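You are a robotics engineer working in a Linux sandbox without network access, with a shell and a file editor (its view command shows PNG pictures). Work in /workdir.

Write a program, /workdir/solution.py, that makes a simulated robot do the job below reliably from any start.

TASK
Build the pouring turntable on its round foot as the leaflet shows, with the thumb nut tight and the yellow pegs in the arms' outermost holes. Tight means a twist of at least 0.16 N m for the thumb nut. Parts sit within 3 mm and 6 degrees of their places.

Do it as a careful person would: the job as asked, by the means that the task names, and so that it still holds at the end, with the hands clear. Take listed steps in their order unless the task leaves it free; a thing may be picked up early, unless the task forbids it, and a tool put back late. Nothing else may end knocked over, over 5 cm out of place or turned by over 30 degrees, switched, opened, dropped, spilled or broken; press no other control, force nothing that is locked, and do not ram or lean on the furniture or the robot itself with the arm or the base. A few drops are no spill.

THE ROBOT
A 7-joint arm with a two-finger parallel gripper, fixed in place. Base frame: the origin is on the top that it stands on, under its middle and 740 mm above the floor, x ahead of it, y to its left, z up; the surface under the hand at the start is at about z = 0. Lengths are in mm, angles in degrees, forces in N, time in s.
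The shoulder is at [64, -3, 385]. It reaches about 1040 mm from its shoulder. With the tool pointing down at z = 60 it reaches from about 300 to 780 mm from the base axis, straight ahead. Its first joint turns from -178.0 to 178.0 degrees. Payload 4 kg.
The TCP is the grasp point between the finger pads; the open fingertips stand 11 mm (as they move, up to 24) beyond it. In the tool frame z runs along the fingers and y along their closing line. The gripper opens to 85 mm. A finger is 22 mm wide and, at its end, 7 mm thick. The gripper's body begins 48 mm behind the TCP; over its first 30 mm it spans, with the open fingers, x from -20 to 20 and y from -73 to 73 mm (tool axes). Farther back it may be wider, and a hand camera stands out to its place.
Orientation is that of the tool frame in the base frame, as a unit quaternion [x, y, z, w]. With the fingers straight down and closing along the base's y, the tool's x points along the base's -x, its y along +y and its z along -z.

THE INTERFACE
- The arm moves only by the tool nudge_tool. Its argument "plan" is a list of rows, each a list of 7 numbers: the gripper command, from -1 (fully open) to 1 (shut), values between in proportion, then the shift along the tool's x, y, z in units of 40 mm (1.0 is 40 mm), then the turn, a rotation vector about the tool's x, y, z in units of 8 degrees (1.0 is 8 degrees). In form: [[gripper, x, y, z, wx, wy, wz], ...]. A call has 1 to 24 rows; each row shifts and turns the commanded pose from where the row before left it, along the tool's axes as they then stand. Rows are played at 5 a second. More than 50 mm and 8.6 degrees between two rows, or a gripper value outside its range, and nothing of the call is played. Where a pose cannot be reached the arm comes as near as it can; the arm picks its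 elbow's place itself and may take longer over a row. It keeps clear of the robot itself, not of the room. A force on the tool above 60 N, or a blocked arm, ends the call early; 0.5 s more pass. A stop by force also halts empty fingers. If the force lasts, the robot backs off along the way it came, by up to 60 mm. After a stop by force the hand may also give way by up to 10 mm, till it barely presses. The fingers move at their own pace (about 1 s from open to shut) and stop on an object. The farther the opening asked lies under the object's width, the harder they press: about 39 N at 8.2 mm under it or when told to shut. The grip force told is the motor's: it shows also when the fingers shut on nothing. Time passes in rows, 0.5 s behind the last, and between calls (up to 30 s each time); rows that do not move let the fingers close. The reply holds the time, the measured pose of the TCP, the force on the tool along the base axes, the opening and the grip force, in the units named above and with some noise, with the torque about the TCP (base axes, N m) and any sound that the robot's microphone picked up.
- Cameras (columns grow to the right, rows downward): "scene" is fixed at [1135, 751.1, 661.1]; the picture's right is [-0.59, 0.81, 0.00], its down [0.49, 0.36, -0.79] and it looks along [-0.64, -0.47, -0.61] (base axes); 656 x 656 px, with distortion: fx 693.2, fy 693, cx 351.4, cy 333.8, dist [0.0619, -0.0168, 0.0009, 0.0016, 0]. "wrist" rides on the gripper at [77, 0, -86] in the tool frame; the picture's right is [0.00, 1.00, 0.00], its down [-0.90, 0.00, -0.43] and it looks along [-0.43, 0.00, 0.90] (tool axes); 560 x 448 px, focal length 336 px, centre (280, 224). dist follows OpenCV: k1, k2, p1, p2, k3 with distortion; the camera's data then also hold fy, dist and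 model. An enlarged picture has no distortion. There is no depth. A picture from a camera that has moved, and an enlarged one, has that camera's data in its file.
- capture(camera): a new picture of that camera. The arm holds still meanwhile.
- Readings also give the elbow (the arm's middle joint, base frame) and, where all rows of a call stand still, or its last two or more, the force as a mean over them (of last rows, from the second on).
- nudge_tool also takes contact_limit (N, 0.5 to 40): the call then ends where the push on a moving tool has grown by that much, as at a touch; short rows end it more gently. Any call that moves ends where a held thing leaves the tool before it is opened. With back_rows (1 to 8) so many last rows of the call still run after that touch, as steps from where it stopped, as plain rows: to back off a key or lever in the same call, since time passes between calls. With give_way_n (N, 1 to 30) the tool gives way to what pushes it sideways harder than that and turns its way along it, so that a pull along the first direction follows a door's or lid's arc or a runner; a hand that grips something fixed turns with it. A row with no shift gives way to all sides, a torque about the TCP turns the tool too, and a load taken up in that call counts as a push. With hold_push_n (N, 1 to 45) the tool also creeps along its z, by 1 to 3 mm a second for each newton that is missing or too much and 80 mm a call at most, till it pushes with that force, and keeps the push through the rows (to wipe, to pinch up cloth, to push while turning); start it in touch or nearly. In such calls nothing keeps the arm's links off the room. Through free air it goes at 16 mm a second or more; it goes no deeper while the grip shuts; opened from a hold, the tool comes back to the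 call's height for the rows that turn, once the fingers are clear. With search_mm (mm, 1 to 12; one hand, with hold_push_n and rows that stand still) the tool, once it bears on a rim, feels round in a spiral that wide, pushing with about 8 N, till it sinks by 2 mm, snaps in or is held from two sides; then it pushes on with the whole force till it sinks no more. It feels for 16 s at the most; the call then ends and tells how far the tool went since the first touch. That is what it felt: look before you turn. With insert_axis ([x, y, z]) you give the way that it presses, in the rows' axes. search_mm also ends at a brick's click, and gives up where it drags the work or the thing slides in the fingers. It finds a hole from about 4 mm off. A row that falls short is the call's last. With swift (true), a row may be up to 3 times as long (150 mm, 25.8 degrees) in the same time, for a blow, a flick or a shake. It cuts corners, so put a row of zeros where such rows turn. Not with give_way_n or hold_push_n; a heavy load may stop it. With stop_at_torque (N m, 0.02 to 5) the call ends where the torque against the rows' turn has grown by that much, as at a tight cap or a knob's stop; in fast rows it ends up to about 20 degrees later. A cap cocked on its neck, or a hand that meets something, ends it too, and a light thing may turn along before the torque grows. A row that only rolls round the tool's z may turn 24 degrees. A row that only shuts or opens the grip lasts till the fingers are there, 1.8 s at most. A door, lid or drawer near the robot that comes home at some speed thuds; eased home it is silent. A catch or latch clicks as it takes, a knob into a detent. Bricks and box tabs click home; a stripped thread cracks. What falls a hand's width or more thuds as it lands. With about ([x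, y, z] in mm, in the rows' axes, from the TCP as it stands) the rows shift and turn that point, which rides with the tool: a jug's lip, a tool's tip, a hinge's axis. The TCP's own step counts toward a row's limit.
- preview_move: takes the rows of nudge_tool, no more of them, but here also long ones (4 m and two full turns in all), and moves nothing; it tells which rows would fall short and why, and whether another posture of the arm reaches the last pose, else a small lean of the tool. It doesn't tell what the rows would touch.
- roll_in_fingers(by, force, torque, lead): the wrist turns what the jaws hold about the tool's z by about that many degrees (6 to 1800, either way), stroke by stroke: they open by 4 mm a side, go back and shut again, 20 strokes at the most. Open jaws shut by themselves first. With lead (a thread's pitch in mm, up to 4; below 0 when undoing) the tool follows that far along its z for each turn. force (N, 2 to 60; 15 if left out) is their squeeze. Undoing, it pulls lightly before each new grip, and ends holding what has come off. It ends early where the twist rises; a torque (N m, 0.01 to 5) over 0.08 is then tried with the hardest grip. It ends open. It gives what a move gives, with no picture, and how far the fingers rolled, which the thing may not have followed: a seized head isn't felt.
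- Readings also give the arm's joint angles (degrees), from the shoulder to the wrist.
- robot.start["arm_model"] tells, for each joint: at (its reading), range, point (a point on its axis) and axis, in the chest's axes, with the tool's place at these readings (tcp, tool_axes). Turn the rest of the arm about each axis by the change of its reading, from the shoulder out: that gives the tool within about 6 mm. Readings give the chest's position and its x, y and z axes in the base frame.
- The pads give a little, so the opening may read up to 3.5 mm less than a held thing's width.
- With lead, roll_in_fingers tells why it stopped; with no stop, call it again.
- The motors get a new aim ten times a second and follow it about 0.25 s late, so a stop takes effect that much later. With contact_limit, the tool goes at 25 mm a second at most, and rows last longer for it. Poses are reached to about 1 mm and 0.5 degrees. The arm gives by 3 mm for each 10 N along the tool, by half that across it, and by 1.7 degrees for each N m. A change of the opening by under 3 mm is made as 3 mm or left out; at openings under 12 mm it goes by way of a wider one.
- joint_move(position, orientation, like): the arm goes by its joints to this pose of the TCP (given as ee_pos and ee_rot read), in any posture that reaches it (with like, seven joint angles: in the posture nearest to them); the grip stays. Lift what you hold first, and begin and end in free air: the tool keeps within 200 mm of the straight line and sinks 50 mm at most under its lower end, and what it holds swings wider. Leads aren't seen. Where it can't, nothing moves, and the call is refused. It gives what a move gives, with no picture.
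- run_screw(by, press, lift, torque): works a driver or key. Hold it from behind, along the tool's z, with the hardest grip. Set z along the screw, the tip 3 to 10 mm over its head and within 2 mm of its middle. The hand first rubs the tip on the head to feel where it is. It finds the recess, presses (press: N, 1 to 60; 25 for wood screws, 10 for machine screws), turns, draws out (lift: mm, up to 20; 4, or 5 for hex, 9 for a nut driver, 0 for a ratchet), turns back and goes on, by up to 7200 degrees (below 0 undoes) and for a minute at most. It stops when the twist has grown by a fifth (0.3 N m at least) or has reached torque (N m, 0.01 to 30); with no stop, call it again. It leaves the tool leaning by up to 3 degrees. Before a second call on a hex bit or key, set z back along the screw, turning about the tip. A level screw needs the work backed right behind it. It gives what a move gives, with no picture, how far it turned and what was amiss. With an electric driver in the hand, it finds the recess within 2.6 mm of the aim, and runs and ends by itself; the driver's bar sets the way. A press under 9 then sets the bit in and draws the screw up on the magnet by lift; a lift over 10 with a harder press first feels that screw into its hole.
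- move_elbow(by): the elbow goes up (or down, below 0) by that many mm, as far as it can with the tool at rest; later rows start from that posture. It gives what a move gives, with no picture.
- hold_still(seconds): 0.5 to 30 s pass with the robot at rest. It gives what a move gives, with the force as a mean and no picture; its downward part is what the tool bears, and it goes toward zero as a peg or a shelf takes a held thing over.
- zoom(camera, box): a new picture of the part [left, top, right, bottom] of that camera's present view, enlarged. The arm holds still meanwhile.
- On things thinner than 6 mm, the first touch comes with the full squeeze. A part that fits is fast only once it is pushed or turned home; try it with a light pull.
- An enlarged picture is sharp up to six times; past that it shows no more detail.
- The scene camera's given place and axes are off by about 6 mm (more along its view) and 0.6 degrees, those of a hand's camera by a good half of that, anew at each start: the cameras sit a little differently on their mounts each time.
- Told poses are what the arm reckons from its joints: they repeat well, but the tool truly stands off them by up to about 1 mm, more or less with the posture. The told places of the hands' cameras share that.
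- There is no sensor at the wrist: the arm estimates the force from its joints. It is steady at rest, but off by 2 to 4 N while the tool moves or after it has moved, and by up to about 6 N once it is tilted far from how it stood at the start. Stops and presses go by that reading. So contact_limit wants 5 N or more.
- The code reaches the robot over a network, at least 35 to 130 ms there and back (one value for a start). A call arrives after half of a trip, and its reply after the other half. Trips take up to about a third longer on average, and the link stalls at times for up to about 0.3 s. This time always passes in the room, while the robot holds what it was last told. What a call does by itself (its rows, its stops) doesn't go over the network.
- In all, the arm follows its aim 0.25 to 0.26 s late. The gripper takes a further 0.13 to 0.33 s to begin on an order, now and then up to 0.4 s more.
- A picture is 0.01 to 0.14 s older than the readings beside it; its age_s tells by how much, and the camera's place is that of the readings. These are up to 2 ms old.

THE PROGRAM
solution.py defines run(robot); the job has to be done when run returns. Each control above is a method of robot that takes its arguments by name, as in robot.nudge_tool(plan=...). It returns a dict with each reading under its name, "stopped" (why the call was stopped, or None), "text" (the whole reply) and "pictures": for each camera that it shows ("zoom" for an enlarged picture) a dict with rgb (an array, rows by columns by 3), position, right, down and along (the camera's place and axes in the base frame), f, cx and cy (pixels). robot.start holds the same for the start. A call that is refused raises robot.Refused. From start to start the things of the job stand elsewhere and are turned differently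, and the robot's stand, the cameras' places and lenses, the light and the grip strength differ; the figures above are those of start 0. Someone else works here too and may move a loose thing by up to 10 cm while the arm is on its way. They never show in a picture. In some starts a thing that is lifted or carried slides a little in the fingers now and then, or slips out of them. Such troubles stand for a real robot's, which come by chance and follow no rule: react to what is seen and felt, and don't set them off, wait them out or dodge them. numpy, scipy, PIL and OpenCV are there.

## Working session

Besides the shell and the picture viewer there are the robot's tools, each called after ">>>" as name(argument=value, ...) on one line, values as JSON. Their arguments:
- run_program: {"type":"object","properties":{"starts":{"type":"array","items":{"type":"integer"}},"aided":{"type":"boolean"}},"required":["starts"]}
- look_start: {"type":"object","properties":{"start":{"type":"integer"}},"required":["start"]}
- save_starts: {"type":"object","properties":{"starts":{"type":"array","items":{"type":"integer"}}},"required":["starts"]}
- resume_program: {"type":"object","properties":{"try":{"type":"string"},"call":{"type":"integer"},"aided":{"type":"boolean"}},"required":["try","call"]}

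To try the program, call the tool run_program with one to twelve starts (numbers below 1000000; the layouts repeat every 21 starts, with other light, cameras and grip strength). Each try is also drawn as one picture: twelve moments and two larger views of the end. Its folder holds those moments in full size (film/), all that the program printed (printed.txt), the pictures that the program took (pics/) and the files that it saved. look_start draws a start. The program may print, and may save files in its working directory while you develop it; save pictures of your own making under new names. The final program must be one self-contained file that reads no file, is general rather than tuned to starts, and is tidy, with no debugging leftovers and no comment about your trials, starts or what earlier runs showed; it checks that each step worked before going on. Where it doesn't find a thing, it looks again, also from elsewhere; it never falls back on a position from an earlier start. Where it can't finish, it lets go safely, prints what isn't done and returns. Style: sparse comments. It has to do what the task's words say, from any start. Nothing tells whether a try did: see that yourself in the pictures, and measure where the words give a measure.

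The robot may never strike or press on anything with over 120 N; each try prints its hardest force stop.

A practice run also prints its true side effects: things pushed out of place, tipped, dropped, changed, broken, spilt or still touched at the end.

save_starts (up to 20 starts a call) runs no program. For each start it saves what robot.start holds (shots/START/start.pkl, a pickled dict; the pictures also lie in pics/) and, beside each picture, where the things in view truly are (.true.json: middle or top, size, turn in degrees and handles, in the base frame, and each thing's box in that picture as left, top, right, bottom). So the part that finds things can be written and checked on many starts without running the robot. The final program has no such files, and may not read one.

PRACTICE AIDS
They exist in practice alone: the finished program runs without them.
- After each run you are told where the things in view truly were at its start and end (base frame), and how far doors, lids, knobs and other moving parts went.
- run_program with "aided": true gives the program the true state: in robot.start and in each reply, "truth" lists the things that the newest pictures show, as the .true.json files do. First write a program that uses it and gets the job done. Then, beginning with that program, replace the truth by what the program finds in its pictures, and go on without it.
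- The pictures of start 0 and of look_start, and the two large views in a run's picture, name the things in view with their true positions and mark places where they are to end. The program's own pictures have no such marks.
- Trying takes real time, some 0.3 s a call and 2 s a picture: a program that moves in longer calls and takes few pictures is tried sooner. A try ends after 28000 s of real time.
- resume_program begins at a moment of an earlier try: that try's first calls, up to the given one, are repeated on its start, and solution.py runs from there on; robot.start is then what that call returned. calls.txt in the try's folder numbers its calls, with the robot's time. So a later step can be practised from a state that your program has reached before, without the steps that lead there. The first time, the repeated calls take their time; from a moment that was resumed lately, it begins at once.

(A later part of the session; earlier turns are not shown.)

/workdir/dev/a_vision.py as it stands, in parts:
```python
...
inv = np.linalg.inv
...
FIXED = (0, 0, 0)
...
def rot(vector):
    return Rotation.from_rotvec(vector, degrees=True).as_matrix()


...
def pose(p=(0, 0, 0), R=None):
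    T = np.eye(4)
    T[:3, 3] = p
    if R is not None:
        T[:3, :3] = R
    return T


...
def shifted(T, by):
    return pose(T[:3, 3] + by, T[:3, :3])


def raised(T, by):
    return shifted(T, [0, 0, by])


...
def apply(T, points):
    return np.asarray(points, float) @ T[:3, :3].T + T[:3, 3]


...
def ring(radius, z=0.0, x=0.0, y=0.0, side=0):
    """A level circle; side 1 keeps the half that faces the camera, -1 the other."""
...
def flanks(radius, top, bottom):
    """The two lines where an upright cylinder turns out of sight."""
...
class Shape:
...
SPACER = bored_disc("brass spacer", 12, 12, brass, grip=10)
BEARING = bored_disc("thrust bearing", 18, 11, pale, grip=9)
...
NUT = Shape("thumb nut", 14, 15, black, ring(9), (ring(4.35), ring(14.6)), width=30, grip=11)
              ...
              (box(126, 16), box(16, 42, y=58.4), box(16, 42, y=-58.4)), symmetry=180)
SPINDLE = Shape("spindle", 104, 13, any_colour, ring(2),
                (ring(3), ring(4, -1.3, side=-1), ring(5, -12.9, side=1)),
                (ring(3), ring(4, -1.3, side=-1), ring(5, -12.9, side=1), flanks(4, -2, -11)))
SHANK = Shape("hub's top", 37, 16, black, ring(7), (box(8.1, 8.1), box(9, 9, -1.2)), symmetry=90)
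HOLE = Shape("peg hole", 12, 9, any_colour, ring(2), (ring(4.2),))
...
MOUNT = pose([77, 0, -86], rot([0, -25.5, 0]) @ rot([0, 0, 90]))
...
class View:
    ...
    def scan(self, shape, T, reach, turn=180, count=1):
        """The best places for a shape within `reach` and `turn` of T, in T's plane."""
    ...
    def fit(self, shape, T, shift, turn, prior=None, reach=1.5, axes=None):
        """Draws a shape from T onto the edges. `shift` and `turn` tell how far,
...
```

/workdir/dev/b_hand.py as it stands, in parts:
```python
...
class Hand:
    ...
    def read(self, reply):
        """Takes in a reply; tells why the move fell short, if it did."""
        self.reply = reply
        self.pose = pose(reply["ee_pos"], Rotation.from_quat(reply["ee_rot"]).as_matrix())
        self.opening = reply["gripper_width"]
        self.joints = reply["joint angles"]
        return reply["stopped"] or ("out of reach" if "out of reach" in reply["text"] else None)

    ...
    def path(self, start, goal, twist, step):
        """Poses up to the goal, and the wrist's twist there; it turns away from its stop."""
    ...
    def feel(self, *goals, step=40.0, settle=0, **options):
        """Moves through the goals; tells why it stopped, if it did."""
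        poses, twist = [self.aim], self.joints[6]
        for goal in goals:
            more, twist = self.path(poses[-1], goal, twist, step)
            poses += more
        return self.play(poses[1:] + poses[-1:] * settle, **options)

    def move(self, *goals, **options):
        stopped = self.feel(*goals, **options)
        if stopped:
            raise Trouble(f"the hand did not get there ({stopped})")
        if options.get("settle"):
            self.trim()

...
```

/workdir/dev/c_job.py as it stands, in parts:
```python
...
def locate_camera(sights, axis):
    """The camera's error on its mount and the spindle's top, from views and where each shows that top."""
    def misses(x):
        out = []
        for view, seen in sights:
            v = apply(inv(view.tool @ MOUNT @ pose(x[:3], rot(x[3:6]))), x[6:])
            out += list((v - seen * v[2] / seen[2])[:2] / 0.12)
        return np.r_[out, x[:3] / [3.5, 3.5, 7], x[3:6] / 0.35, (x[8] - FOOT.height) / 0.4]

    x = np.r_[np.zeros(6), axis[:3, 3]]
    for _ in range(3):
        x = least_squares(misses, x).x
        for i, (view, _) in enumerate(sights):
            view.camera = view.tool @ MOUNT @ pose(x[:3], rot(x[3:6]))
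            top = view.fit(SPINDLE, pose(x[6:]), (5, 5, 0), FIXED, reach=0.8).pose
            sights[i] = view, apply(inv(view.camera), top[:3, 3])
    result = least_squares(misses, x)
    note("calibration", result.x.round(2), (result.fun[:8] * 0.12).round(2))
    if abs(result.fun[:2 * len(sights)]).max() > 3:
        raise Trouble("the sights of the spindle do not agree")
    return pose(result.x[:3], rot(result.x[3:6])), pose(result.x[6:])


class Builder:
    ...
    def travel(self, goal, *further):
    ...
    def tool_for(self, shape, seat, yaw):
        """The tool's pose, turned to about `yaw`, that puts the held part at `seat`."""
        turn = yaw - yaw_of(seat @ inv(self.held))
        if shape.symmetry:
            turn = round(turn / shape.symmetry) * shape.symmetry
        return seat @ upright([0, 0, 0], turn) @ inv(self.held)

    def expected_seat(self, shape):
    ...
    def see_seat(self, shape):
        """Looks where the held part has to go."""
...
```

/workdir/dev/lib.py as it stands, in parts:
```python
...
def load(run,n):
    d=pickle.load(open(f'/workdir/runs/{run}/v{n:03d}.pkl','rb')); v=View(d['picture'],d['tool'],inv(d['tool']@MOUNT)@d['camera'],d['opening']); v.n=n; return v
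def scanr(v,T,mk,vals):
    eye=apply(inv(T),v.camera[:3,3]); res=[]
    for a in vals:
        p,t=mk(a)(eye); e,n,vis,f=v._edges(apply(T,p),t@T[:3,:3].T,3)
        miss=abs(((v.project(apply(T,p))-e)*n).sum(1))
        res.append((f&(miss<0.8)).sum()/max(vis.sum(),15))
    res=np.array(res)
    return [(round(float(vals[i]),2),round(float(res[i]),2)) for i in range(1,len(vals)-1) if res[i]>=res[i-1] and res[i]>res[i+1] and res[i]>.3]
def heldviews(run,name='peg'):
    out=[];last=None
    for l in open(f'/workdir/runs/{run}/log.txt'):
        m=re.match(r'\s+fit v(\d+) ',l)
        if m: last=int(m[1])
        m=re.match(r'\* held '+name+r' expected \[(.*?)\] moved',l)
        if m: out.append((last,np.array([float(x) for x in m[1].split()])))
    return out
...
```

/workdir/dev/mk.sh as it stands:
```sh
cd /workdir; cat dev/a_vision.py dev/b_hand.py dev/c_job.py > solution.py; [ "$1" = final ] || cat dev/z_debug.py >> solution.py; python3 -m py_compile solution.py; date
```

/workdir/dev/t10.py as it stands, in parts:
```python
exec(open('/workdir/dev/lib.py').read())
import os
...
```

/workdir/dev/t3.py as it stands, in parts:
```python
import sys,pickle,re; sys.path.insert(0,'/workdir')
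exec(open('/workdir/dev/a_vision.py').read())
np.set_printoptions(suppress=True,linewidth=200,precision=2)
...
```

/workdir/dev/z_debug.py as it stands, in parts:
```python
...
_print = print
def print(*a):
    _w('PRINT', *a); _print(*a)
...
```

```bash
cd /workdir; awk '/held thrust/,/install hub/' runs/016_start8/log.txt | grep -E '>>|^\*|spindle:' | grep -v scan | cut -c1-125; echo; awk '/held thrust/,/install hub/' runs/016_start6/log.txt | grep -E '>>|^\*|spindle:' | grep -v scan| cut -c1-125 | head -30; grep -A4 -m1 '^\* down thumb' runs/016_start8/log.txt | cut -c1-200; grep 'fit.*spindle' runs/016_start6/log.txt | cut -c1-70
```

```text
* held thrust bearing expected [-0.45  0.   14.61] moved [-0.11 -0.01  0.06] [-0.  0. -0.] 0.93
    fit v16 spindle: [425.74 189.18 104.  ] yaw 0.0 tilt 0.0 score 0.88 [0.9  0.7  1.   0.94]
  >> t 69.1 [425.8, 189.8, 138.7] yaw 57 F [-0.8, -2.1, -2.3] w 34.3 j [21, 37, -8, 112, 9, 31, 21] 
  >> t 70.7 [425.9, 189.9, 132.8] yaw 57 F [-0.9, -0.1, -3.0] w 34.3 j [21, 38, -8, 112, 9, 30, 20] 
  >> t 72.7 [425.8, 189.7, 111.8] yaw 57 F [0.1, 1.7, -1.8] w 34.3 j [22, 41, -7, 112, 10, 26, 20] !! ["stopped in row 7: the
* down thrust bearing 0 left [-0.31 -0.01 46.13] short 0
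  >> t 74.4 [425.7, 189.2, 117.5] yaw 47 F [0.3, -1.6, -3.0] w 34.3 j [23, 40, -4, 112, 6, 27, 13] 
  >> t 76.2 [425.7, 189.6, 102.8] yaw 47 F [-0.3, -0.9, -2.9] w 34.3 j [23, 42, -4, 113, 6, 25, 13] !! ["stopped in row 6: th
* down thrust bearing 1 left [-0.5  -0.03 37.13] short 0
  >> t 77.9 [425.8, 189.4, 107.4] yaw 35 F [-4.0, -1.4, -5.2] w 34.3 j [26, 41, -1, 112, 2, 26, 5] 
  >> t 78.9 [425.8, 189.4, 107.4] yaw 35 F [-4.0, -0.1, -2.9] w 34.3 j [26, 41, -1, 112, 2, 26, 5] !! ["stopped in row 2: the
* down thrust bearing 2 left [-1.14 -0.24 41.73] short 0
  >> t 80.7 [425.7, 189.9, 113.1] yaw 24 F [-5.4, -2.1, -3.2] w 34.3 j [27, 40, 0, 112, -1, 27, -1] 
  >> t 82.1 [425.8, 189.8, 105.7] yaw 24 F [-4.4, -0.9, -3.1] w 34.3 j [27, 41, 0, 113, -1, 25, -1] !! ["stopped in row 4: th
* down thrust bearing 3 left [ 0.13  0.35 40.03] short 0
  >> t 83.8 [425.6, 189.7, 110.1] yaw 14 F [-6.8, -0.8, -4.3] w 34.3 j [29, 41, 3, 113, -5, 26, -8] 
  >> t 85.2 [425.4, 190.3, 103.9] yaw 13 F [-4.6, 1.0, -2.8] w 34.3 j [29, 41, 3, 113, -5, 25, -8] !! ["stopped in row 4: the
* down thrust bearing 4 left [-0.82  1.65 38.23] short 0
  >> t 87.0 [425.6, 189.5, 108.0] yaw 3 F [-5.7, -0.8, -4.5] w 34.3 j [30, 41, 5, 113, -9, 26, -15] 
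  >> t 88.0 [425.7, 189.5, 108.0] yaw 3 F [-4.1, 0.0, -5.4] w 34.3 j [30, 41, 5, 113, -9, 26, -15] !! ["stopped in row 2: the
* down thrust bearing 5 left [-0.96 -0.3  42.33] short 0
  >> t 89.8 [428.6, 190.3, 114.9] yaw -9 F [-3.8, 2.5, -0.2] w 34.3 j [33, 40, 8, 112, -13, 27, -23] 
  >> t 90.8 [428.5, 190.3, 115.8] yaw -9 F [-1.5, 0.9, -3.0] w 34.3 j [33, 40, 8, 112, -12, 27, -23] !! ["stopped in row 3: t
* down thrust bearing 6 left [ 0.94  1.42 50.13] short 0
  >> t 92.6 [428.2, 190.0, 121.1] yaw -20 F [-1.2, 2.9, -2.9] w 34.3 j [35, 39, 12, 113, -16, 28, -31] 
  >> t 94.0 [428.1, 189.9, 115.4] yaw -20 F [-1.0, 1.1, -1.5] w 34.3 j [34, 40, 11, 113, -16, 27, -30] !! ["stopped in row 4:
* down thrust bearing 7 left [ 2.89  0.56 49.73] short 0
  >> t 95.1 [426.7, 187.8, 174.3] yaw -19 F [-1.2, 1.0, -0.9] w 34.3 j [37, 33, 15, 111, -13, 36, -33] 
  >> t 98.8 [411.6, 160.8, 143.5] yaw 63 F [0.0, -0.9, -2.0] w 34.3 j [19, 35, -7, 116, 9, 28, 28] 
* held thrust bearing expected [-0.56 -0.01 14.67] moved [ 0.08  0.01 -0.2 ] [-0.  0.  0.] 0.97
    fit v18 spindle: [427.82 189.82 104.  ] yaw 0.0 tilt 0.0 score 0.91 [0.88 0.75 1.   1.  ]
  >> t 100.5 [427.7, 189.7, 137.7] yaw 63 F [-1.2, 0.4, -1.8] w 34.3 j [22, 38, -7, 111, 9, 31, 26] 
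  >> t 101.8 [428.1, 190.7, 132.4] yaw 62 F [-1.3, -1.4, -1.3] w 34.3 j [22, 38, -7, 111, 9, 30, 26] 
  >> t 103.8 [427.8, 190.3, 112.1] yaw 62 F [-0.6, -0.4, -1.6] w 34.3 j [22, 41, -6, 112, 9, 27, 25] !! ["stopped in row 7: t
* down thrust bearing 0 left [-0.3  -0.01 46.63] short 0
  >> t 105.5 [428.4, 190.4, 117.4] yaw 52 F [-0.8, -0.4, -1.9] w 34.3 j [24, 40, -4, 112, 5, 27, 19] 
  >> t 109.1 [427.5, 190.2, 64.1] yaw 51 F [0.7, 0.1, -0.1] w 34.3 j [25, 47, -2, 113, 6, 19, 18] 
* down thrust bearing 1 left [-0.69 -0.05 -1.37] short 0
  >> t 110.3 [427.5, 190.2, 64.1] yaw 51 F [0.6, 0.1, 0.4] w 46.5 j [25, 47, -2, 113, 6, 19, 18] 
  >> t 112.2 [427.9, 189.7, 150.6] yaw 51 F [-0.1, 0.2, -3.3] w 46.5 j [23, 36, -5, 111, 5, 32, 18] 
    fit v19 spindle: [427.68 190.54 104.  ] yaw 0.0 tilt 0.0 score 0.83 [0.95 0.45 1.   0.91]
* placed thrust bearing [-0.16 -0.11 -0.29] 0.84 [0.76 0.91 0.83]
* ==== install hub state_2.pkl t 112.2

* held thrust bearing expected [-0.66  0.   14.76] moved [ 0.47  0.09 -0.21] [-0. -0. -0.] 0.95
    fit v16 spindle: [467.8  261.24 104.  ] yaw -0.0 tilt 0.0 score 0.99 [0.97 1.   1.   1.  ]
  >> t 66.4 [467.3, 261.7, 138.7] yaw 63 F [-1.1, 1.1, 0.0] w 35.3 j [49, 44, 26, 99, -26, 42, 52] 
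  >> t 68.0 [467.6, 262.5, 132.7] yaw 63 F [-0.4, 0.9, 2.1] w 35.3 j [49, 45, 25, 99, -27, 41, 52] 
  >> t 72.5 [467.9, 261.6, 67.2] yaw 63 F [-2.5, -1.0, 2.4] w 35.3 j [46, 52, 21, 99, -31, 33, 56] !! ["stopped in row 19: th
* down thrust bearing 0 left [0.17 0.09 1.65] short 0
  >> t 74.3 [467.8, 261.4, 72.6] yaw 52 F [-1.6, 0.6, 2.4] w 35.3 j [48, 52, 24, 99, -33, 35, 47] 
  >> t 75.4 [467.8, 261.5, 72.6] yaw 52 F [-1.3, 1.0, 1.8] w 35.3 j [48, 52, 24, 99, -33, 35, 47] !! ["stopped in row 2: the 
* down thrust bearing 1 left [ 0.02 -0.01  7.05] short 0
  >> t 76.7 [467.8, 261.4, 72.5] yaw 52 F [-1.7, 0.7, 1.8] w 46.1 j [48, 52, 24, 99, -33, 35, 47] 
  >> t 78.5 [467.5, 261.6, 149.6] yaw 52 F [-0.6, 1.0, 1.3] w 46.1 j [51, 44, 28, 98, -27, 44, 43] 
    fit v17 spindle: [467.75 261.18 104.  ] yaw -0.0 tilt 0.0 score 1.00 [1. 1. 1. 1.]
* placed thrust bearing [-0.19  0.09  6.76] 0.84 [0.69 0.94 0.9 ]
  >> t 81.7 [467.4, 260.8, 101.8] yaw 33 F [-1.7, 1.0, -0.1] w 46.1 j [51, 49, 30, 99, -36, 40, 30] 
  >> t 82.7 [468.3, 261.9, 101.9] yaw 33 F [-2.2, 0.6, 0.1] w 46.1 j [51, 50, 30, 99, -36, 40, 30] 
  >> t 84.2 [467.2, 261.3, 80.0] yaw 33 F [-1.4, 0.0, 1.8] w 46.1 j [50, 52, 28, 99, -37, 37, 31] 
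  >> t 85.4 [466.8, 260.9, 72.0] yaw 33 F [-1.1, -0.8, 2.5] w 46.1 j [50, 53, 27, 100, -38, 36, 32] 
  >> t 86.9 [467.1, 260.5, 72.2] yaw 32 F [-2.3, -2.6, 3.3] w 35.5 j [50, 53, 27, 99, -38, 37, 32] 
* picked thrust bearing 35.5 [-0.47 -0.77  0.2 ] lean 0.0 bend 30.5 part [467.6 261.3  57.8]
  >> t 88.3 [467.0, 260.9, 102.2] yaw 33 F [-0.9, 0.4, -16.2] w 35.5 j [52, 50, 31, 99, -37, 40, 31] 
  >> t 91.2 [455.7, 232.6, 143.9] yaw 68 F [-1.2, 1.5, 2.0] w 35.5 j [46, 41, 24, 103, -24, 39, 59] 
* held thrust bearing expected [ 0.84  0.   14.43] moved [ 0.45  0.07 -0.28] [ 0. -0. -0.] 0.96
    fit v20 spindle: [467.63 261.44 104.  ] yaw -0.0 tilt 0.0 score 0.98 [0.93 1.   1.   1.  ]
  >> t 93.1 [466.4, 260.9, 137.9] yaw 68 F [-2.1, -0.3, 0.7] w 35.5 j [47, 44, 23, 98, -24, 42, 56] 
  >> t 94.5 [467.4, 259.9, 132.3] yaw 67 F [-2.4, 0.9, 0.3] w 35.5 j [48, 45, 24, 99, -26, 41, 57] 
  >> t 99.1 [467.2, 260.0, 66.7] yaw 67 F [-1.7, 0.9, 2.3] w 35.5 j [44, 52, 19, 99, -29, 33, 59] !! ["stopped in row 19: the
* down thrust bearing 0 left [ 0.14 -0.31  1.54] short 0
  >> t 100.9 [467.4, 260.2, 72.3] yaw 56 F [-0.9, 1.2, 0.8] w 35.5 j [46, 51, 22, 99, -31, 34, 51] 
  >> t 102.0 [467.4, 260.2, 72.3] yaw 56 F [-0.7, 1.3, 0.8] w 35.5 j [46, 51, 22, 99, -31, 34, 51] !! ["stopped in row 3: the
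* down thrust bearing 1 left [ 0.54 -0.24  7.14] short 0
* down thumb nut 0 left [0.89 0.28 8.58] short 0
  >> t 366.5 [428.5, 190.4, 124.1] yaw 167 F [-1.2, -0.5, -1.6] w 44.1 j [60, 49, 51, 113, -55, 46, -168] !! ['fingers rolled: 970.0', 'strokes: 6']
  >> t 426.6 [428.9, 190.4, 121.7] yaw 167 F [-1.3, 1.4, -1.8] w 43.8 j [60, 49, 50, 113, -55, 45, -169] !! ['fingers rolled: 720.0', 'strokes: 5']
  >> t 494.4 [428.2, 191.1, 118.7] yaw -133 F [-0.7, 0.2, -1.6] w 43.8 j [52, 44, 36, 114, -44, 35, -118] !! ['fingers rolled: 682.0', 'strokes: 6', 'stopped: the twist at the wrist rose to the torque
  >> t 495.7 [428.2, 191.1, 118.7] yaw -133 F [-0.6, 0.2, -1.7] w 40.2 j [52, 44, 36, 114, -44, 35, -118] 
    fit v3 spindle: [468.2  262.21 100.06] yaw 0.0 tilt 0.0 score 1.00
    fit v4 spindle: [466.09 261.34 100.13] yaw 0.0 tilt 0.0 score 0.97
    fit v5 spindle: [467.57 262.27  99.84] yaw 0.0 tilt 0.0 score 0.97
    fit v6 spindle: [468.8  260.82 100.56] yaw -0.0 tilt 0.0 score 0.9
    fit v3 spindle: [467.34 261.11 103.98] yaw -0.0 tilt 0.0 score 1.0
    fit v4 spindle: [467.33 261.06 103.98] yaw -0.0 tilt 0.0 score 0.9
    fit v5 spindle: [467.31 261.19 103.98] yaw -0.0 tilt 0.0 score 0.9
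    fit v6 spindle: [467.33 261.11 103.98] yaw -0.0 tilt 0.0 score 0.9
    fit v3 spindle: [467.37 261.1  103.98] yaw -0.0 tilt 0.0 score 1.0
    fit v4 spindle: [467.35 261.08 103.98] yaw -0.0 tilt 0.0 score 0.9
    fit v5 spindle: [467.33 261.17 103.98] yaw -0.0 tilt 0.0 score 0.9
    fit v6 spindle: [467.3  261.09 103.98] yaw -0.0 tilt 0.0 score 0.9
    fit v3 spindle: [467.37 261.1  103.98] yaw -0.0 tilt 0.0 score 1.0
    fit v4 spindle: [467.35 261.07 103.98] yaw -0.0 tilt 0.0 score 0.9
    fit v5 spindle: [467.33 261.17 103.98] yaw -0.0 tilt 0.0 score 0.9
    fit v6 spindle: [467.3  261.1  103.98] yaw -0.0 tilt 0.0 score 0.9
    fit v10 spindle: [467.64 261.31 104.  ] yaw -0.0 tilt 0.0 score 0.
    fit v11 spindle: [467.48 260.88 104.  ] yaw -0.0 tilt 0.0 score 0.
    fit v16 spindle: [467.8  261.24 104.  ] yaw -0.0 tilt 0.0 score 0.
    fit v17 spindle: [467.75 261.18 104.  ] yaw -0.0 tilt 0.0 score 1.
    fit v20 spindle: [467.63 261.44 104.  ] yaw -0.0 tilt 0.0 score 0.
    fit v21 spindle: [467.65 260.95 104.  ] yaw -0.0 tilt 0.0 score 1.
    fit v24 spindle: [465.45 260.5  104.  ] yaw -0.0 tilt 0.0 score 0.
    fit v25 spindle: [465.45 260.15 104.  ] yaw -0.0 tilt 0.0 score 0.
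    fit v30 spindle: [465.7  260.59 104.  ] yaw -0.0 tilt 0.0 score 0.
    fit v31 spindle: [465.49 260.31 104.  ] yaw -0.0 tilt 0.0 score 0.
    fit v36 spindle: [465.96 260.88 104.  ] yaw -0.0 tilt 0.0 score 0.
    fit v38 spindle: [465.53 260.34 104.  ] yaw -0.0 tilt 0.0 score 1.
    fit v43 spindle: [465.24 260.84 104.  ] yaw -0.0 tilt 0.0 score 0.
    fit v45 spindle: [465.52 260.64 104.  ] yaw -0.0 tilt 0.0 score 1.
    fit v50 spindle: [465.91 260.73 104.  ] yaw -0.0 tilt 0.0 score 0.
    fit v52 spindle: [465.68 260.33 104.  ] yaw -0.0 tilt 0.0 score 0.
    fit v57 spindle: [465.49 260.6  104.  ] yaw -0.0 tilt 0.0 score 1.
    fit v58 spindle: [465.26 260.07 104.  ] yaw -0.0 tilt 0.0 score 1.
    fit v63 spindle: [465.68 260.49 104.  ] yaw -0.0 tilt 0.0 score 0.
```

```bash
cd /workdir; grep -n ' 69.1 \| 70.7 \| 6[0-9]\.[0-9] ' runs/016_start8/calls.txt; cat > dev/x3.py <<'E'
hand.aim = hand.pose; hand.command = 1.0
shape = BEARING; b.width = 36; b.held = pose([-0.56, 0, 14.67], np.diag([1., -1, -1]))
def st(T): return f"{(hand.pose - T)[:3,3].round(1)} F{np.array(hand.reply['ft_force'])}"
for yaw in range(62, 32, -2):
    seat = b.expected_seat(shape)
    T = raised(b.tool_for(shape, seat, yaw), 78)
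    b.travel(shifted(T, T[:3, :3] @ [-30, 0, 0] * [1, 1, 0]))
    seat = b.see_seat(shape); T = b.tool_for(shape, seat, yaw)
    hand.move(raised(T, 73), settle=3); hand.move(raised(T, 67), step=3, settle=2)
    out = [yaw, seat[:2, 3].round(1)]
    for limit in (6, 11):
        hand.feel(raised(T, -2), step=4, settle=1, contact_limit=limit); out.append(st(T))
        if hand.pose[2, 3] - T[2, 3] < 3: break
    hand.feel(raised(hand.aim, 4), step=4); out += ['up', st(T)]
    hand.feel(raised(T, 70), step=10)
    _print(*out)
todo.clear()
E
echo "/workdir/runs/016_start8/state_1.pkl /workdir/dev/x3.py" > dev/resume.txt
```

```text
39:39 60.9 s nudge_tool
40:40 62.8 s nudge_tool
41:41 64.1 s nudge_tool
42:42 67.5 s nudge_tool
43:43 67.5 s zoom
44:44 67.7 s zoom
45:45 69.1 s nudge_tool
46:46 70.7 s nudge_tool
```

>>> resume_program(try="016_start8", call=44)

```text
start 8: the program ran to its end; ended at 234 s after 116 calls; force stops 0; side effects: sp bearing is still touched; picture: runs/017_start8/film.png
truly, at the start (base frame, mm): turntable foot middle [426.0, 190.0, 52.0], turned 173.0 degrees; brass spacer middle [230.0, 408.0, 15.0], turned 174.0 degrees; thrust bearing middle [223.0, 338.0, 15.0], turned 174.0 degrees; turntable hub middle [213.0, 248.0, 27.0], turned -166.0 degrees; drip guard middle [84.0, 267.0, 16.0], turned -176.0 degrees; short turntable arm middle [732.0, 308.0, 15.0], turned -100.0 degrees; long turntable arm middle [811.0, 294.0, 15.0], turned -100.0 degrees; steel washer middle [144.0, 422.0, 19.0], turned 174.0 degrees; canvas peg middle [655.0, 414.0, 34.0], turned 170.0 degrees; canvas peg middle [644.0, 355.0, 34.0], turned 170.0 degrees; canvas peg middle [634.0, 296.0, 34.0], turned 170.0 degrees; canvas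 peg middle [623.0, 237.0, 34.0], turned 170.0 degrees; thumb nut middle [60.0, 416.0, 16.0], turned 174.0 degrees; turntable leaflet middle [476.0, -32.0, 133.0], turned -177.0 degrees
truly, at the end (base frame, mm): turntable foot middle [426.0, 190.0, 52.0], turned 173.0 degrees; brass spacer middle [427.0, 190.0, 34.0], turned 166.0 degrees; thrust bearing middle [427.0, 189.0, 158.0], turned 143.0 degrees; turntable hub middle [213.0, 248.0, 27.0], turned -166.0 degrees; drip guard middle [84.0, 267.0, 16.0], turned -176.0 degrees; short turntable arm middle [732.0, 308.0, 15.0], turned -100.0 degrees; long turntable arm middle [811.0, 294.0, 15.0], turned -100.0 degrees; steel washer middle [144.0, 422.0, 19.0], turned 174.0 degrees; canvas peg middle [655.0, 414.0, 34.0], turned 170.0 degrees; canvas peg middle [644.0, 355.0, 34.0], turned 170.0 degrees; canvas peg middle [634.0, 296.0, 34.0], turned 170.0 degrees; canvas peg middle [623.0, 237.0, 34.0], turned 170.0 degrees; thumb nut middle [60.0, 416.0, 16.0], turned 174.0 degrees; turntable leaflet middle [476.0, -32.0, 133.0], turned -177.0 degrees; parts board middle [723.0, 310.0, 12.0], turned 170.0 degrees; parts board middle [135.0, 317.0, 9.0], turned 174.0 degrees
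62 [425.8 189.3] [-0.4 -0.2 44.2] F[-0.8 -0.8 -2. ] [-0.3 -0.8 42.6] F[ 0.8 -1.  -4.6] up [-0.4 -0.8 42.7] F[  3.    0.4 -15.4]
60 [425.9 189.4] [-0.2 -0.5 44.6] F[ 0.3  1.  -4.4] [-0.2 -0.3 44.2] F[ 0.7 -1.2 -0.9] up [-0.1 -0.3 44.7] F[  0.   -1.5 -10.4]
58 [425.9 189.4] [ 0.  -0.3 45.4] F[ 0.   0.6 -3.1] [ 0.  -0.4 44.5] F[-0.7  1.9 -0.3] up [ 0.  -0.4 44.5] F[  0.3   0.2 -10.4]
56 [425.8 189.3] [-0.2 -0.2 -1.5] F[-0.9  1.2 -0.6] up [-0.5 -0.2  2.9] F[-1.   1.1 -1.8]
54 [426.  189.4] [-0.4 -0.  -1.6] F[-0.3 -1.  -3.1] up [-0.3 -0.3  2.5] F[-0.1  0.8 -2.6]
52 [425.8 189.3] [-0.2 -0.2 -1.6] F[ 1.1  0.7 -2.4] up [-0.3 -0.1  2.5] F[ 0.1 -1.5 -2.4]
50 [425.5 189.4] [-0.3 -0.1 -1.9] F[ 0.  -0.7  0.2] up [-0.4 -0.6  3.1] F[-0.3  0.  -2.3]
48 [425.7 189.6] [-0.5 -0.3 -1. ] F[-0.9 -3.  -1.1] up [-0.5 -0.1  1.2] F[ 1.  -2.6 -3.3]
46 [426.  189.5] [-0.2 -0.4 47.9] F[ 0.2  0.2 -1.2] [-0.6 -0.1 -1.1] F[-2.7 -2.9  0.3] up [-0.6 -0.3  1.9] F[-2.7 -1.1 -2.8]
44 [425.7 189.5] [-0.2 -0.3 48. ] F[ 1.2  0.6 -3.6] [-0.3 -0.4 -1.9] F[-0.3 -0.5 -1.1] up [-0.5 -0.6  2.3] F[ 0.1  1.4 -1.3]
42 [425.9 189.5] [-0.5 -0.3 45.2] F[ 1.9  1.7 -4. ] [-0.5  0.  44.3] F[ 0.6  0.7 -2.5] up [-0.8 -0.4 45.8] F[-0.7  0.9 -9.1]
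40 [425.6 189.5] [-0.3 -0.1 45.7] F[ 0.  -0.3 -1.3] [-0.5  0.1 43.2] F[ 0.1  1.5 -3.1] up [-0.2  0.2 44.1] F[ -1.3  -1.1 -11.1]
38 [425.7 189.6] [-0.3 -0.1 45.7] F[ 0.8  1.7 -3.7] [-0.3  0.  43.2] F[ 0.5  1.2 -3.9] up [-0.5 -0.1 44.5] F[  1.9   2.3 -11.2]
36 [425.5 189.7] [-0.2 -0.2 45.1] F[ 1.7  0.  -5.4] [-0.2 -0.2 44. ] F[ 0.5 -0.3 -3.4] up [-1.1 -0.2 47.3] F[ 1.   0.9 -3.2]
34 [425.7 189.6] [-0.2 -0.5 46.4] F[-0.5  1.1 -6.4] [-0.1 -0.2 44.4] F[-1.7 -0.6 -1.2] up [-0.2 -0.2 44.5] F[  0.2   0.  -11.1]
left []
```

```bash
cd /workdir; for r in runs/01[2346]_*; do echo "$r: $(grep -E 'PRINT' $r/log.txt | cut -c7-110 | sed 's/the hand did not get there (stopped in row//; s/; the comm.*//' | uniq -c | tr -s ' ' | head -8 | tr '\n' ';')"; done
```

```text
runs/012_start0:  1 short arm: 4: the held thing left the tool; 5 short arm: the hand did not get there (out of reach); 1 Not done: the short arm is not in place;
runs/012_start15:  1 thrust bearing: the fingers missed the thrust bearing; 1 drip guard: 3: the held thing left the tool; 1 steel washer: 11: the held thing left the tool; 5 steel washer: the fingers missed the steel washer; 1 Not done: the steel washer is not in place;
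runs/012_start4:  1 drip guard: the fingers missed the drip guard;
runs/012_start9:  1 peg: the hand did not get there (out of reach);
runs/013_start0:  1 The turntable is built.;
runs/013_start1:  1 peg: 4: the held thing left the tool; 14 peg: the peg was not found; 1 Not done, still to be fitted: peg, peg;
runs/013_start15:  1 thrust bearing: the thrust bearing has moved; 1 hub: 7: the held thing left the tool; 1 The turntable is built.;
runs/013_start2:  1 long arm: the fingers missed the long arm; 12 long arm: the long arm was not found; 1 Not done, still to be fitted: long arm, steel washer, thumb nut, peg, peg, peg, peg;
runs/013_start3:  1 long arm: the fingers missed the long arm; 12 long arm: the long arm was not found; 1 Not done, still to be fitted: long arm, steel washer, thumb nut, peg, peg, peg, peg;
runs/013_start5:  1 steel washer: 15: the held thing left the tool; 13 steel washer: the steel washer was not found; 1 Not done, still to be fitted: steel washer, thumb nut, peg, peg, peg, peg;
runs/013_start6:  1 short arm: the short arm has moved; 2 short arm: 7: the force on the tool changed by as much as was; 7 peg: 3: the force on the tool changed by as much as was asked; 1 peg: the peg has moved; 8 peg: 3: the force on the tool changed by as much as was asked; 1 Not done, still to be fitted: peg;
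runs/013_start7:  1 steel washer: 9: the held thing left the tool; 1 The turntable is built.;
runs/014_start1:  1 The turntable is built.;
runs/014_start2:  3 long arm: the long arm did not go down; 1 The turntable is built.;
runs/016_start3:  1 Not done, still to be fitted: thumb nut, peg, peg, peg, peg;
runs/016_start5:  1 brass spacer: the brass spacer is not where it was seen; 1 brass spacer: the fingers missed the brass spacer; 1 long arm: 6: the held thing left the tool; 1 The turntable is built.;
runs/016_start6:  1 The turntable is built.;
runs/016_start8:  1 thrust bearing: the thrust bearing did not go down; 1 The turntable is built.;
```

```bash
cd /workdir; cat > dev/t11.py <<'E'
exec(open('/workdir/dev/lib.py').read())
import os
for run in sorted(glob.glob('/workdir/runs/01[346]_*')):
    run=os.path.basename(run); L=open(f'/workdir/runs/{run}/log.txt').read()
    cal=np.array([float(x) for x in re.search(r'\* calibration \[(.*?)\]',L)[1].split()])
    ns=sorted({int(n) for n in re.findall(r'fit v(\d+) spindle',L[:L.index('* calibration')])})[-4:]
    zs=[];sc=[]
    for n in ns:
        v=load(run,n); v.camera=v.tool@MOUNT@pose(cal[:3],rot(cal[3:6]))
        m=v.fit(SPINDLE,pose(cal[6:]),(9,9,9),FIXED,reach=.8); zs.append(m.pose[2,3]-104); sc.append(m.score)
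    lefts={}
    for m in re.finditer(r'\* down (hub|drip guard|short arm|long arm) \d left \[(.*?)\]',L): lefts[m[1]]=float(m[2].split()[-1])
    m=re.search(r'fit v\d+ brass spacer: \[(.*?)\]',L)
    sp=[float(m[1].split()[2])-21 for m in re.finditer(r'fit v\d+ brass spacer: \[(.*?)\]',L)][:4]
    print(run,cal[:6],'size z',np.array(zs),np.array(sc).mean().round(2),'touch',np.median(list(lefts.values())).round(2),'spacer',np.array(sp))
E
python3 dev/t11.py
```

```text
013_start0 [-2.68  0.82  0.88 -0.04  0.    0.05] size z [ 0.37  0.24  0.24 -0.15] 0.96 touch 0.52 spacer [0.97 0.03 0.52 0.08]
013_start1 [-0.05 -1.4  -4.19  0.18  0.12  0.06] size z [0.63 0.49 0.34 0.68] 0.98 touch 1.05 spacer [0.81 0.07 1.13 0.06]
013_start15 [-2.62  1.73 -6.37  0.09 -0.15 -0.04] size z [0.67 0.48 1.22 0.98] 0.95 touch 1.14 spacer [  2.05   1.15   0.05 110.25]
013_start2 [ 0.92 -0.78  0.32  0.04 -0.1  -0.07] size z [-0.08 -0.05  0.23  0.34] 0.98 touch 0.52 spacer [0.34 0.05 0.15 0.05]
013_start3 [-0.34 -0.02  5.24 -0.06 -0.05 -0.02] size z [-1.5  -0.92 -0.92 -0.65] 0.99 touch 0.26 spacer [ 0.19 -0.01  0.52  0.05]
013_start5 [ 1.24  0.1   2.24 -0.03  0.05 -0.  ] size z [-1.15 -0.94 -0.65 -0.71] 0.99 touch -0.06 spacer [-0.16 -0.02 -0.11 -0.04]
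013_start6 [ 1.06  2.65 -3.45 -0.03 -0.45 -0.23] size z [-0.3   0.44  0.02  0.58] 0.98 touch 1.28 spacer [1.2  0.04 1.3  0.04]
013_start7 [ 1.92  1.13  0.02 -0.07  0.25  0.11] size z [-1.9  -2.16 -1.6  -1.98] 0.98 touch -1.32 spacer [ -1.05  -0.03  -1.6  105.32]
014_start1 [ 0.04 -1.46 -4.53  0.15  0.1   0.05] size z [0.68 0.81 0.64 1.05] 0.98 touch 1.27 spacer [0.97 0.06 1.35 0.05]
014_start2 [ 0.96 -0.96 -0.27  0.02 -0.1  -0.06] size z [0.28 0.32 0.74 0.71] 0.97 touch 1.02 spacer [0.73 0.08 1.02 0.06]
016_start3 [-0.62 -0.18  6.17 -0.11  0.03  0.02] size z [-2.09 -1.61 -1.63 -1.51] 0.99 touch -0.7 spacer [-0.51 -0.02 -0.5  -0.04]
016_start5 [ 1.3   0.09  2.4  -0.04  0.03 -0.  ] size z [-1.42 -0.96 -0.93 -0.69] 0.98 touch -0.42 spacer [-0.28 -0.04 -0.35 -0.04]
016_start6 [ 0.91  2.68 -3.81 -0.02 -0.39 -0.2 ] size z [0.59 0.71 0.52 0.81] 0.98 touch 2.17 spacer [  1.46   0.03   1.54 108.62]
016_start8 [-1.1   0.47 -4.93  0.08 -0.18 -0.05] size z [-2.75 -2.85 -2.76 -2.8 ] 0.98 touch -1.8 spacer [ -1.6   -2.26 107.86 107.86]
```

```bash
cd /workdir; python3 - <<'E'
p='dev/c_job.py'; s=open(p).read()
s=s.replace('''            out += list((v - seen * v[2] / seen[2])[:2] / 0.12)
        return np.r_[out, x[:3]''','''            out += [*(v - seen * v[2] / seen[2])[:2] / 0.12, (v[2] / seen[2] - 1) / 0.004]
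        return np.r_[out, x[:3]''')
s=s.replace("top = view.fit(SPINDLE, pose(x[6:]), (5, 5, 0), FIXED, reach=0.8).pose","top = view.fit(SPINDLE, pose(x[6:]), (9, 9, 9), FIXED, reach=0.8).pose")
s=s.replace('''(result.fun[:8] * 0.12).round(2))
    if abs(result.fun[:2 * len(sights)]).max() > 3:''','''result.fun[:12].round(1))
    if abs(result.fun[:3 * len(sights)]).max() > 5:''')
open(p,'w').write(s)
p='dev/a_vision.py'; s=open(p).read()
old=s[s.index('SPINDLE = Shape('):s.index('SHANK = Shape(')]
new='''SPINDLE_RINGS = (ring(2.98), ring(3.975, -1.3, side=-1), ring(4.97, -12.9, side=1))
SPINDLE = Shape("spindle", 104, 13, any_colour, ring(2), SPINDLE_RINGS, SPINDLE_RINGS + (flanks(3.975, -2, -11),))
'''
s=s.replace(old,new)
open(p,'w').write(s)
E
cat > dev/t12.py <<'E'
exec(open('/workdir/dev/lib.py').read())
import os
for run in sorted(glob.glob('/workdir/runs/01[346]_*')):
    run=os.path.basename(run); L=open(f'/workdir/runs/{run}/log.txt').read()
    cal=np.array([float(x) for x in re.search(r'\* calibration \[(.*?)\]',L)[1].split()])
    ns=sorted({int(n) for n in re.findall(r'fit v(\d+) spindle',L[:L.index('* calibration')])})[-4:]
    sights=[]
    for n in ns:
        v=load(run,n); m=re.search(rf'fit v{n} spindle: \[(.*?)\]',L); p=[float(x) for x in m[1].split()]
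        sights.append((v,apply(inv(v.camera),p)))
    note=lambda *a:print('   ',*a)
    err,axis=locate_camera(sights,pose(cal[6:]))
    old=pose(cal[:3],rot(cal[3:6]))
    dz=-(MOUNT[:3,:3]@(err[:3,3]-old[:3,3]))[2]
    lefts={}
    for m in re.finditer(r'\* down (hub|drip guard|short arm|long arm) \d left \[(.*?)\]',L): lefts[m[1]]=float(m[2].split()[-1])
    t=np.median(list(lefts.values()))
    n=int(re.search(r'fit v(\d+) brass spacer',L)[1]); m=re.search(r'fit v\d+ brass spacer: \[(.*?)\]',L); v=load(run,n); v.camera=v.tool@MOUNT@err
    f=v.fit(SPACER,pose([float(x) for x in m[1].split()]),(5,5,5),FIXED)
    print(run,'touch',t.round(2),'->',(t+dz).round(2),'spacer',f.pose[:3,3],axis[:3,3]-cal[6:])
E
python3 dev/t12.py
```

```text
    calibration [ -2.65   1.2    1.83   0.07  -0.     0.05 436.85 211.39 104.  ] [ 0.  -0.1  1.  -0.2 -0.4  0.1  0.6  0.2  0.1 -0.4  0.3 -0.6]
013_start0 touch 0.52 -> -0.18 spacer [272.66 385.47  21.14] [ 0.03  0.   -0.  ]
    calibration [ -0.02  -0.83  -2.74   0.34   0.11   0.06 451.7  271.25 104.  ] [ 0.1 -0.2  0.9  0.2 -0.5 -0.2  0.2  1.  -0.3 -0.5 -0.2  0.2]
013_start1 touch 1.05 -> -0.01 spacer [197.51 422.3   20.53] [-0.01 -0.03  0.01]
    calibration [ -2.66   2.42  -4.45   0.29  -0.13  -0.03 465.75 225.15 103.97] [-0.  -0.2  0.6  0.1  0.1 -0.8 -0.   0.3  0.5 -0.  -0.1  0.1]
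013_start15 touch 1.14 -> -0.3 spacer [256.7  396.39  21.42] [ 0.05 -0.02  0.  ]
    calibration [  0.93  -0.36   1.27   0.16  -0.1   -0.06 409.22 260.51 104.01] [-0.1 -0.1  0.5 -0.3  0.7 -0.5 -0.2 -0.8 -0.   0.5  0.3  0.4]
013_start2 touch 0.52 -> -0.17 spacer [228.98 404.57  20.48] [-0.01 -0.01 -0.  ]
    calibration [ -0.36  -0.13   4.84  -0.1   -0.04  -0.02 478.53 216.89 104.01] [-0.   0.1 -0.  -0.4  0.2 -0.2  0.3 -0.7 -0.3  0.1  0.4  0.5]
013_start3 touch 0.26 -> 0.57 spacer [260.63 388.27  21.52] [-0.01 -0.    0.  ]
    calibration [  1.23   0.07   2.02  -0.05   0.05  -0.   423.84 250.42 104.  ] [ 0.   0.   0.2 -0.4  0.1 -0.4  0.4 -0.6  0.2  0.   0.5  0.1]
013_start5 touch -0.06 -> 0.13 spacer [222.17 405.38  21.05] [-0.01 -0.    0.  ]
    calibration [  1.06   3.13  -2.23   0.12  -0.45  -0.22 467.27 261.11 103.98] [-0.3 -0.1  0.1  0.5 -0.1  0.1 -0.1  0.8 -0.6 -0.1 -0.6  0.5]
013_start6 touch 1.28 -> 0.39 spacer [285.41 397.59  21.1 ] [0.01 0.01 0.01]
    calibration [  1.95   0.53  -1.64  -0.26   0.24   0.1  419.25 226.45 103.98] [ 0.1  0.1  0.3  0.6  0.3 -0.5 -1.   0.2  0.4  0.3 -0.7 -0.2]
013_start7 touch -1.32 -> -0.08 spacer [243.84 422.93  20.86] [ 0.03 -0.05  0.  ]
    calibration [  0.07  -0.74  -2.7    0.35   0.09   0.05 451.68 271.2  104.  ] [ 0.1 -0.2  0.7  0.1 -0.6 -0.2  0.4  0.9 -0.3 -0.5 -0.1  0.3]
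014_start1 touch 1.27 -> -0.07 spacer [197.46 422.24  20.37] [-0.   -0.05 -0.  ]
    calibration [  0.94  -0.36   1.22   0.19  -0.1   -0.06 409.2  260.64 104.  ] [-0.1 -0.1  0.5 -0.4  0.9 -0.6 -0.2 -1.2  0.1  0.7  0.4  0.3]
014_start2 touch 1.02 -> -0.06 spacer [228.9  404.63  20.41] [-0.01 -0.01  0.  ]
    calibration [ -0.65  -0.73   4.8   -0.29   0.03   0.02 478.56 216.82 104.02] [ 0.   0.2 -0.1 -0.4  0.6 -0.  -0.2 -1.3 -0.2  0.6  0.5  0.1]
016_start3 touch -0.7 -> 0.3 spacer [260.51 388.08  21.47] [-0.01 -0.04 -0.  ]
    calibration [  1.29  -0.01   2.03  -0.07   0.03  -0.   423.81 250.37 104.01] [ 0.   0.   0.  -0.2 -0.1 -0.3  0.3 -0.2 -0.2 -0.1  0.2  0.4]
016_start5 touch -0.42 -> -0.13 spacer [222.05 405.41  21.06] [ 0.   -0.01 -0.  ]
    calibration [  0.92   3.33  -2.13   0.17  -0.39  -0.19 467.34 261.12 103.98] [-0.2 -0.2  0.7  0.2 -0.  -0.   0.1  0.5 -0.4 -0.1 -0.3  0.2]
016_start6 touch 2.17 -> 0.94 spacer [285.22 397.5   20.95] [ 0.    0.01 -0.  ]
    calibration [ -1.15  -0.23  -7.59  -0.12  -0.17  -0.06 425.79 189.89 103.98] [-0.1  0.1  0.4  0.4 -0.3 -0.2 -0.1  0.7 -0.2 -0.3 -0.5  0. ]
016_start8 touch -1.8 -> 0.3 spacer [229.89 407.36  21.29] [-0.06  0.03 -0.  ]
```

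```bash
cd /workdir; python3 - <<'E'
exec(open('/workdir/dev/lib.py').read())
err=pose([-0.65,-0.73,4.8],rot([-0.29,0.03,0.02]))
for n in (60,61):
    v=load('016_start3',n); v.camera=v.tool@MOUNT@err
    for d in (3,3.5,4):
        U=Shape('u',14,15,brass,ring(6.2),(ring(4.8),ring(7.5),ring(14.6,-d,side=-1)),width=30,grip=11)
        s=v.scan(U,pose([399.5,236.7,101]),6)[0]; m=v.fit(U,s.pose,(5,5,0),FIXED)
        print(n,d,round(s.score,2),m.pose[:3,3],m.score,np.array(m.shares))
    T=m.pose
    print(scanr(v,T,lambda a:ring(a),np.arange(3,10,.1)))
    print(scanr(v,T,lambda a:ring(14.6,-a),np.arange(0,14,.1)))
    print('as NUT',v.scan(NUT,pose([399.5,236.7,101]),6)[0].score)
E
```

```text
60 3 0.28 [399.98 236.87 101.  ] 0.5387931034482759 [0.88 0.   0.74]
60 3.5 0.29 [399.69 236.78 101.  ] 0.5130268199233717 [0.85 0.02 0.67]
60 4 0.33 [398.97 236.44 101.  ] 0.39540229885057476 [0.4  0.2  0.59]
[(3.3, 0.35), (4.0, 0.33)]
[(4.6, 0.39), (4.9, 0.42)]
as NUT 0.20453132688999176
61 3 0.27 [399.54 236.64 101.  ] 0.536206896551724 [0.85 0.   0.76]
61 3.5 0.31 [399.25 236.66 101.  ] 0.5502873563218391 [0.88 0.   0.78]
61 4 0.34 [398.53 236.25 101.  ] 0.32758620689655177 [0.25 0.25 0.48]
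[]
[(4.6, 0.32)]
as NUT 0.20382705330848694
```

```bash
cd /workdir; python3 - <<'E'
exec(open('/workdir/dev/lib.py').read())
err=pose([-0.65,-0.73,4.8],rot([-0.29,0.03,0.02]))
for n in (60,61):
    v=load('016_start3',n); v.camera=v.tool@MOUNT@err
    U=Shape('u',14,15,brass,ring(6.2),(ring(4.9),),width=30,grip=11)
    best=None
    for r in np.arange(4.2,5.6,.1):
        U=replace(U,outlines=(ring(r),)); m=v.fit(U,pose([399.7,236.8,101]),(5,5,0),FIXED)
        if best is None or m.score>best[0].score: best=(m,r)
    T=best[0].pose; print(n,best[1],best[0].score,T[:3,3])
    print(scanr(v,T,lambda a:ring(a),np.arange(3,11,.1)))
    print(scanr(v,T,lambda a:ring(14.6,-a),np.arange(0,14,.1)))
    for r in (8,8.5,9):
      U=Shape('u',14,15,brass,ring(6.6),(ring(best[1]),ring(r),ring(14.6,-3.5,side=-1)),width=30,grip=11)
      s=v.scan(U,pose([399.5,236.7,101]),6)[0]; m=v.fit(U,s.pose,(5,5,5),FIXED)
      print(n,r,round(s.score,2),m.pose[:3,3],m.score,np.array(m.shares))
E
```

```text
60 4.899999999999998 1.0 [399.9  236.94 101.  ]
[(4.1, 0.45), (5.0, 0.95), (8.5, 0.69), (9.2, 0.33)]
[(2.6, 0.5), (3.0, 0.53)]
60 8 0.48 [402.3  238.78 106.57] 0.646875 [0.8  0.64 0.5 ]
60 8.5 0.7 [403.25 239.3  107.59] 0.7433908045977011 [0.57 1.   0.66]
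60 9 0.64 [400.95 237.74 103.32] 0.7645274584929758 [1.   0.57 0.72]
61 4.3 1.0 [399.81 237.08 101.  ]
[(4.3, 1.0), (9.0, 0.92)]
[(2.0, 0.44), (2.6, 0.3)]
61 8 0.4 [404.37 239.84 109.31] 0.55621408045977 [0.75 0.45 0.47]
61 8.5 0.55 [403.08 239.36 107.41] 0.7063218390804598 [0.55 1.   0.57]
61 9 0.57 [399.78 237.06 101.  ] 0.7137611749680716 [1.   0.99 0.16]
```

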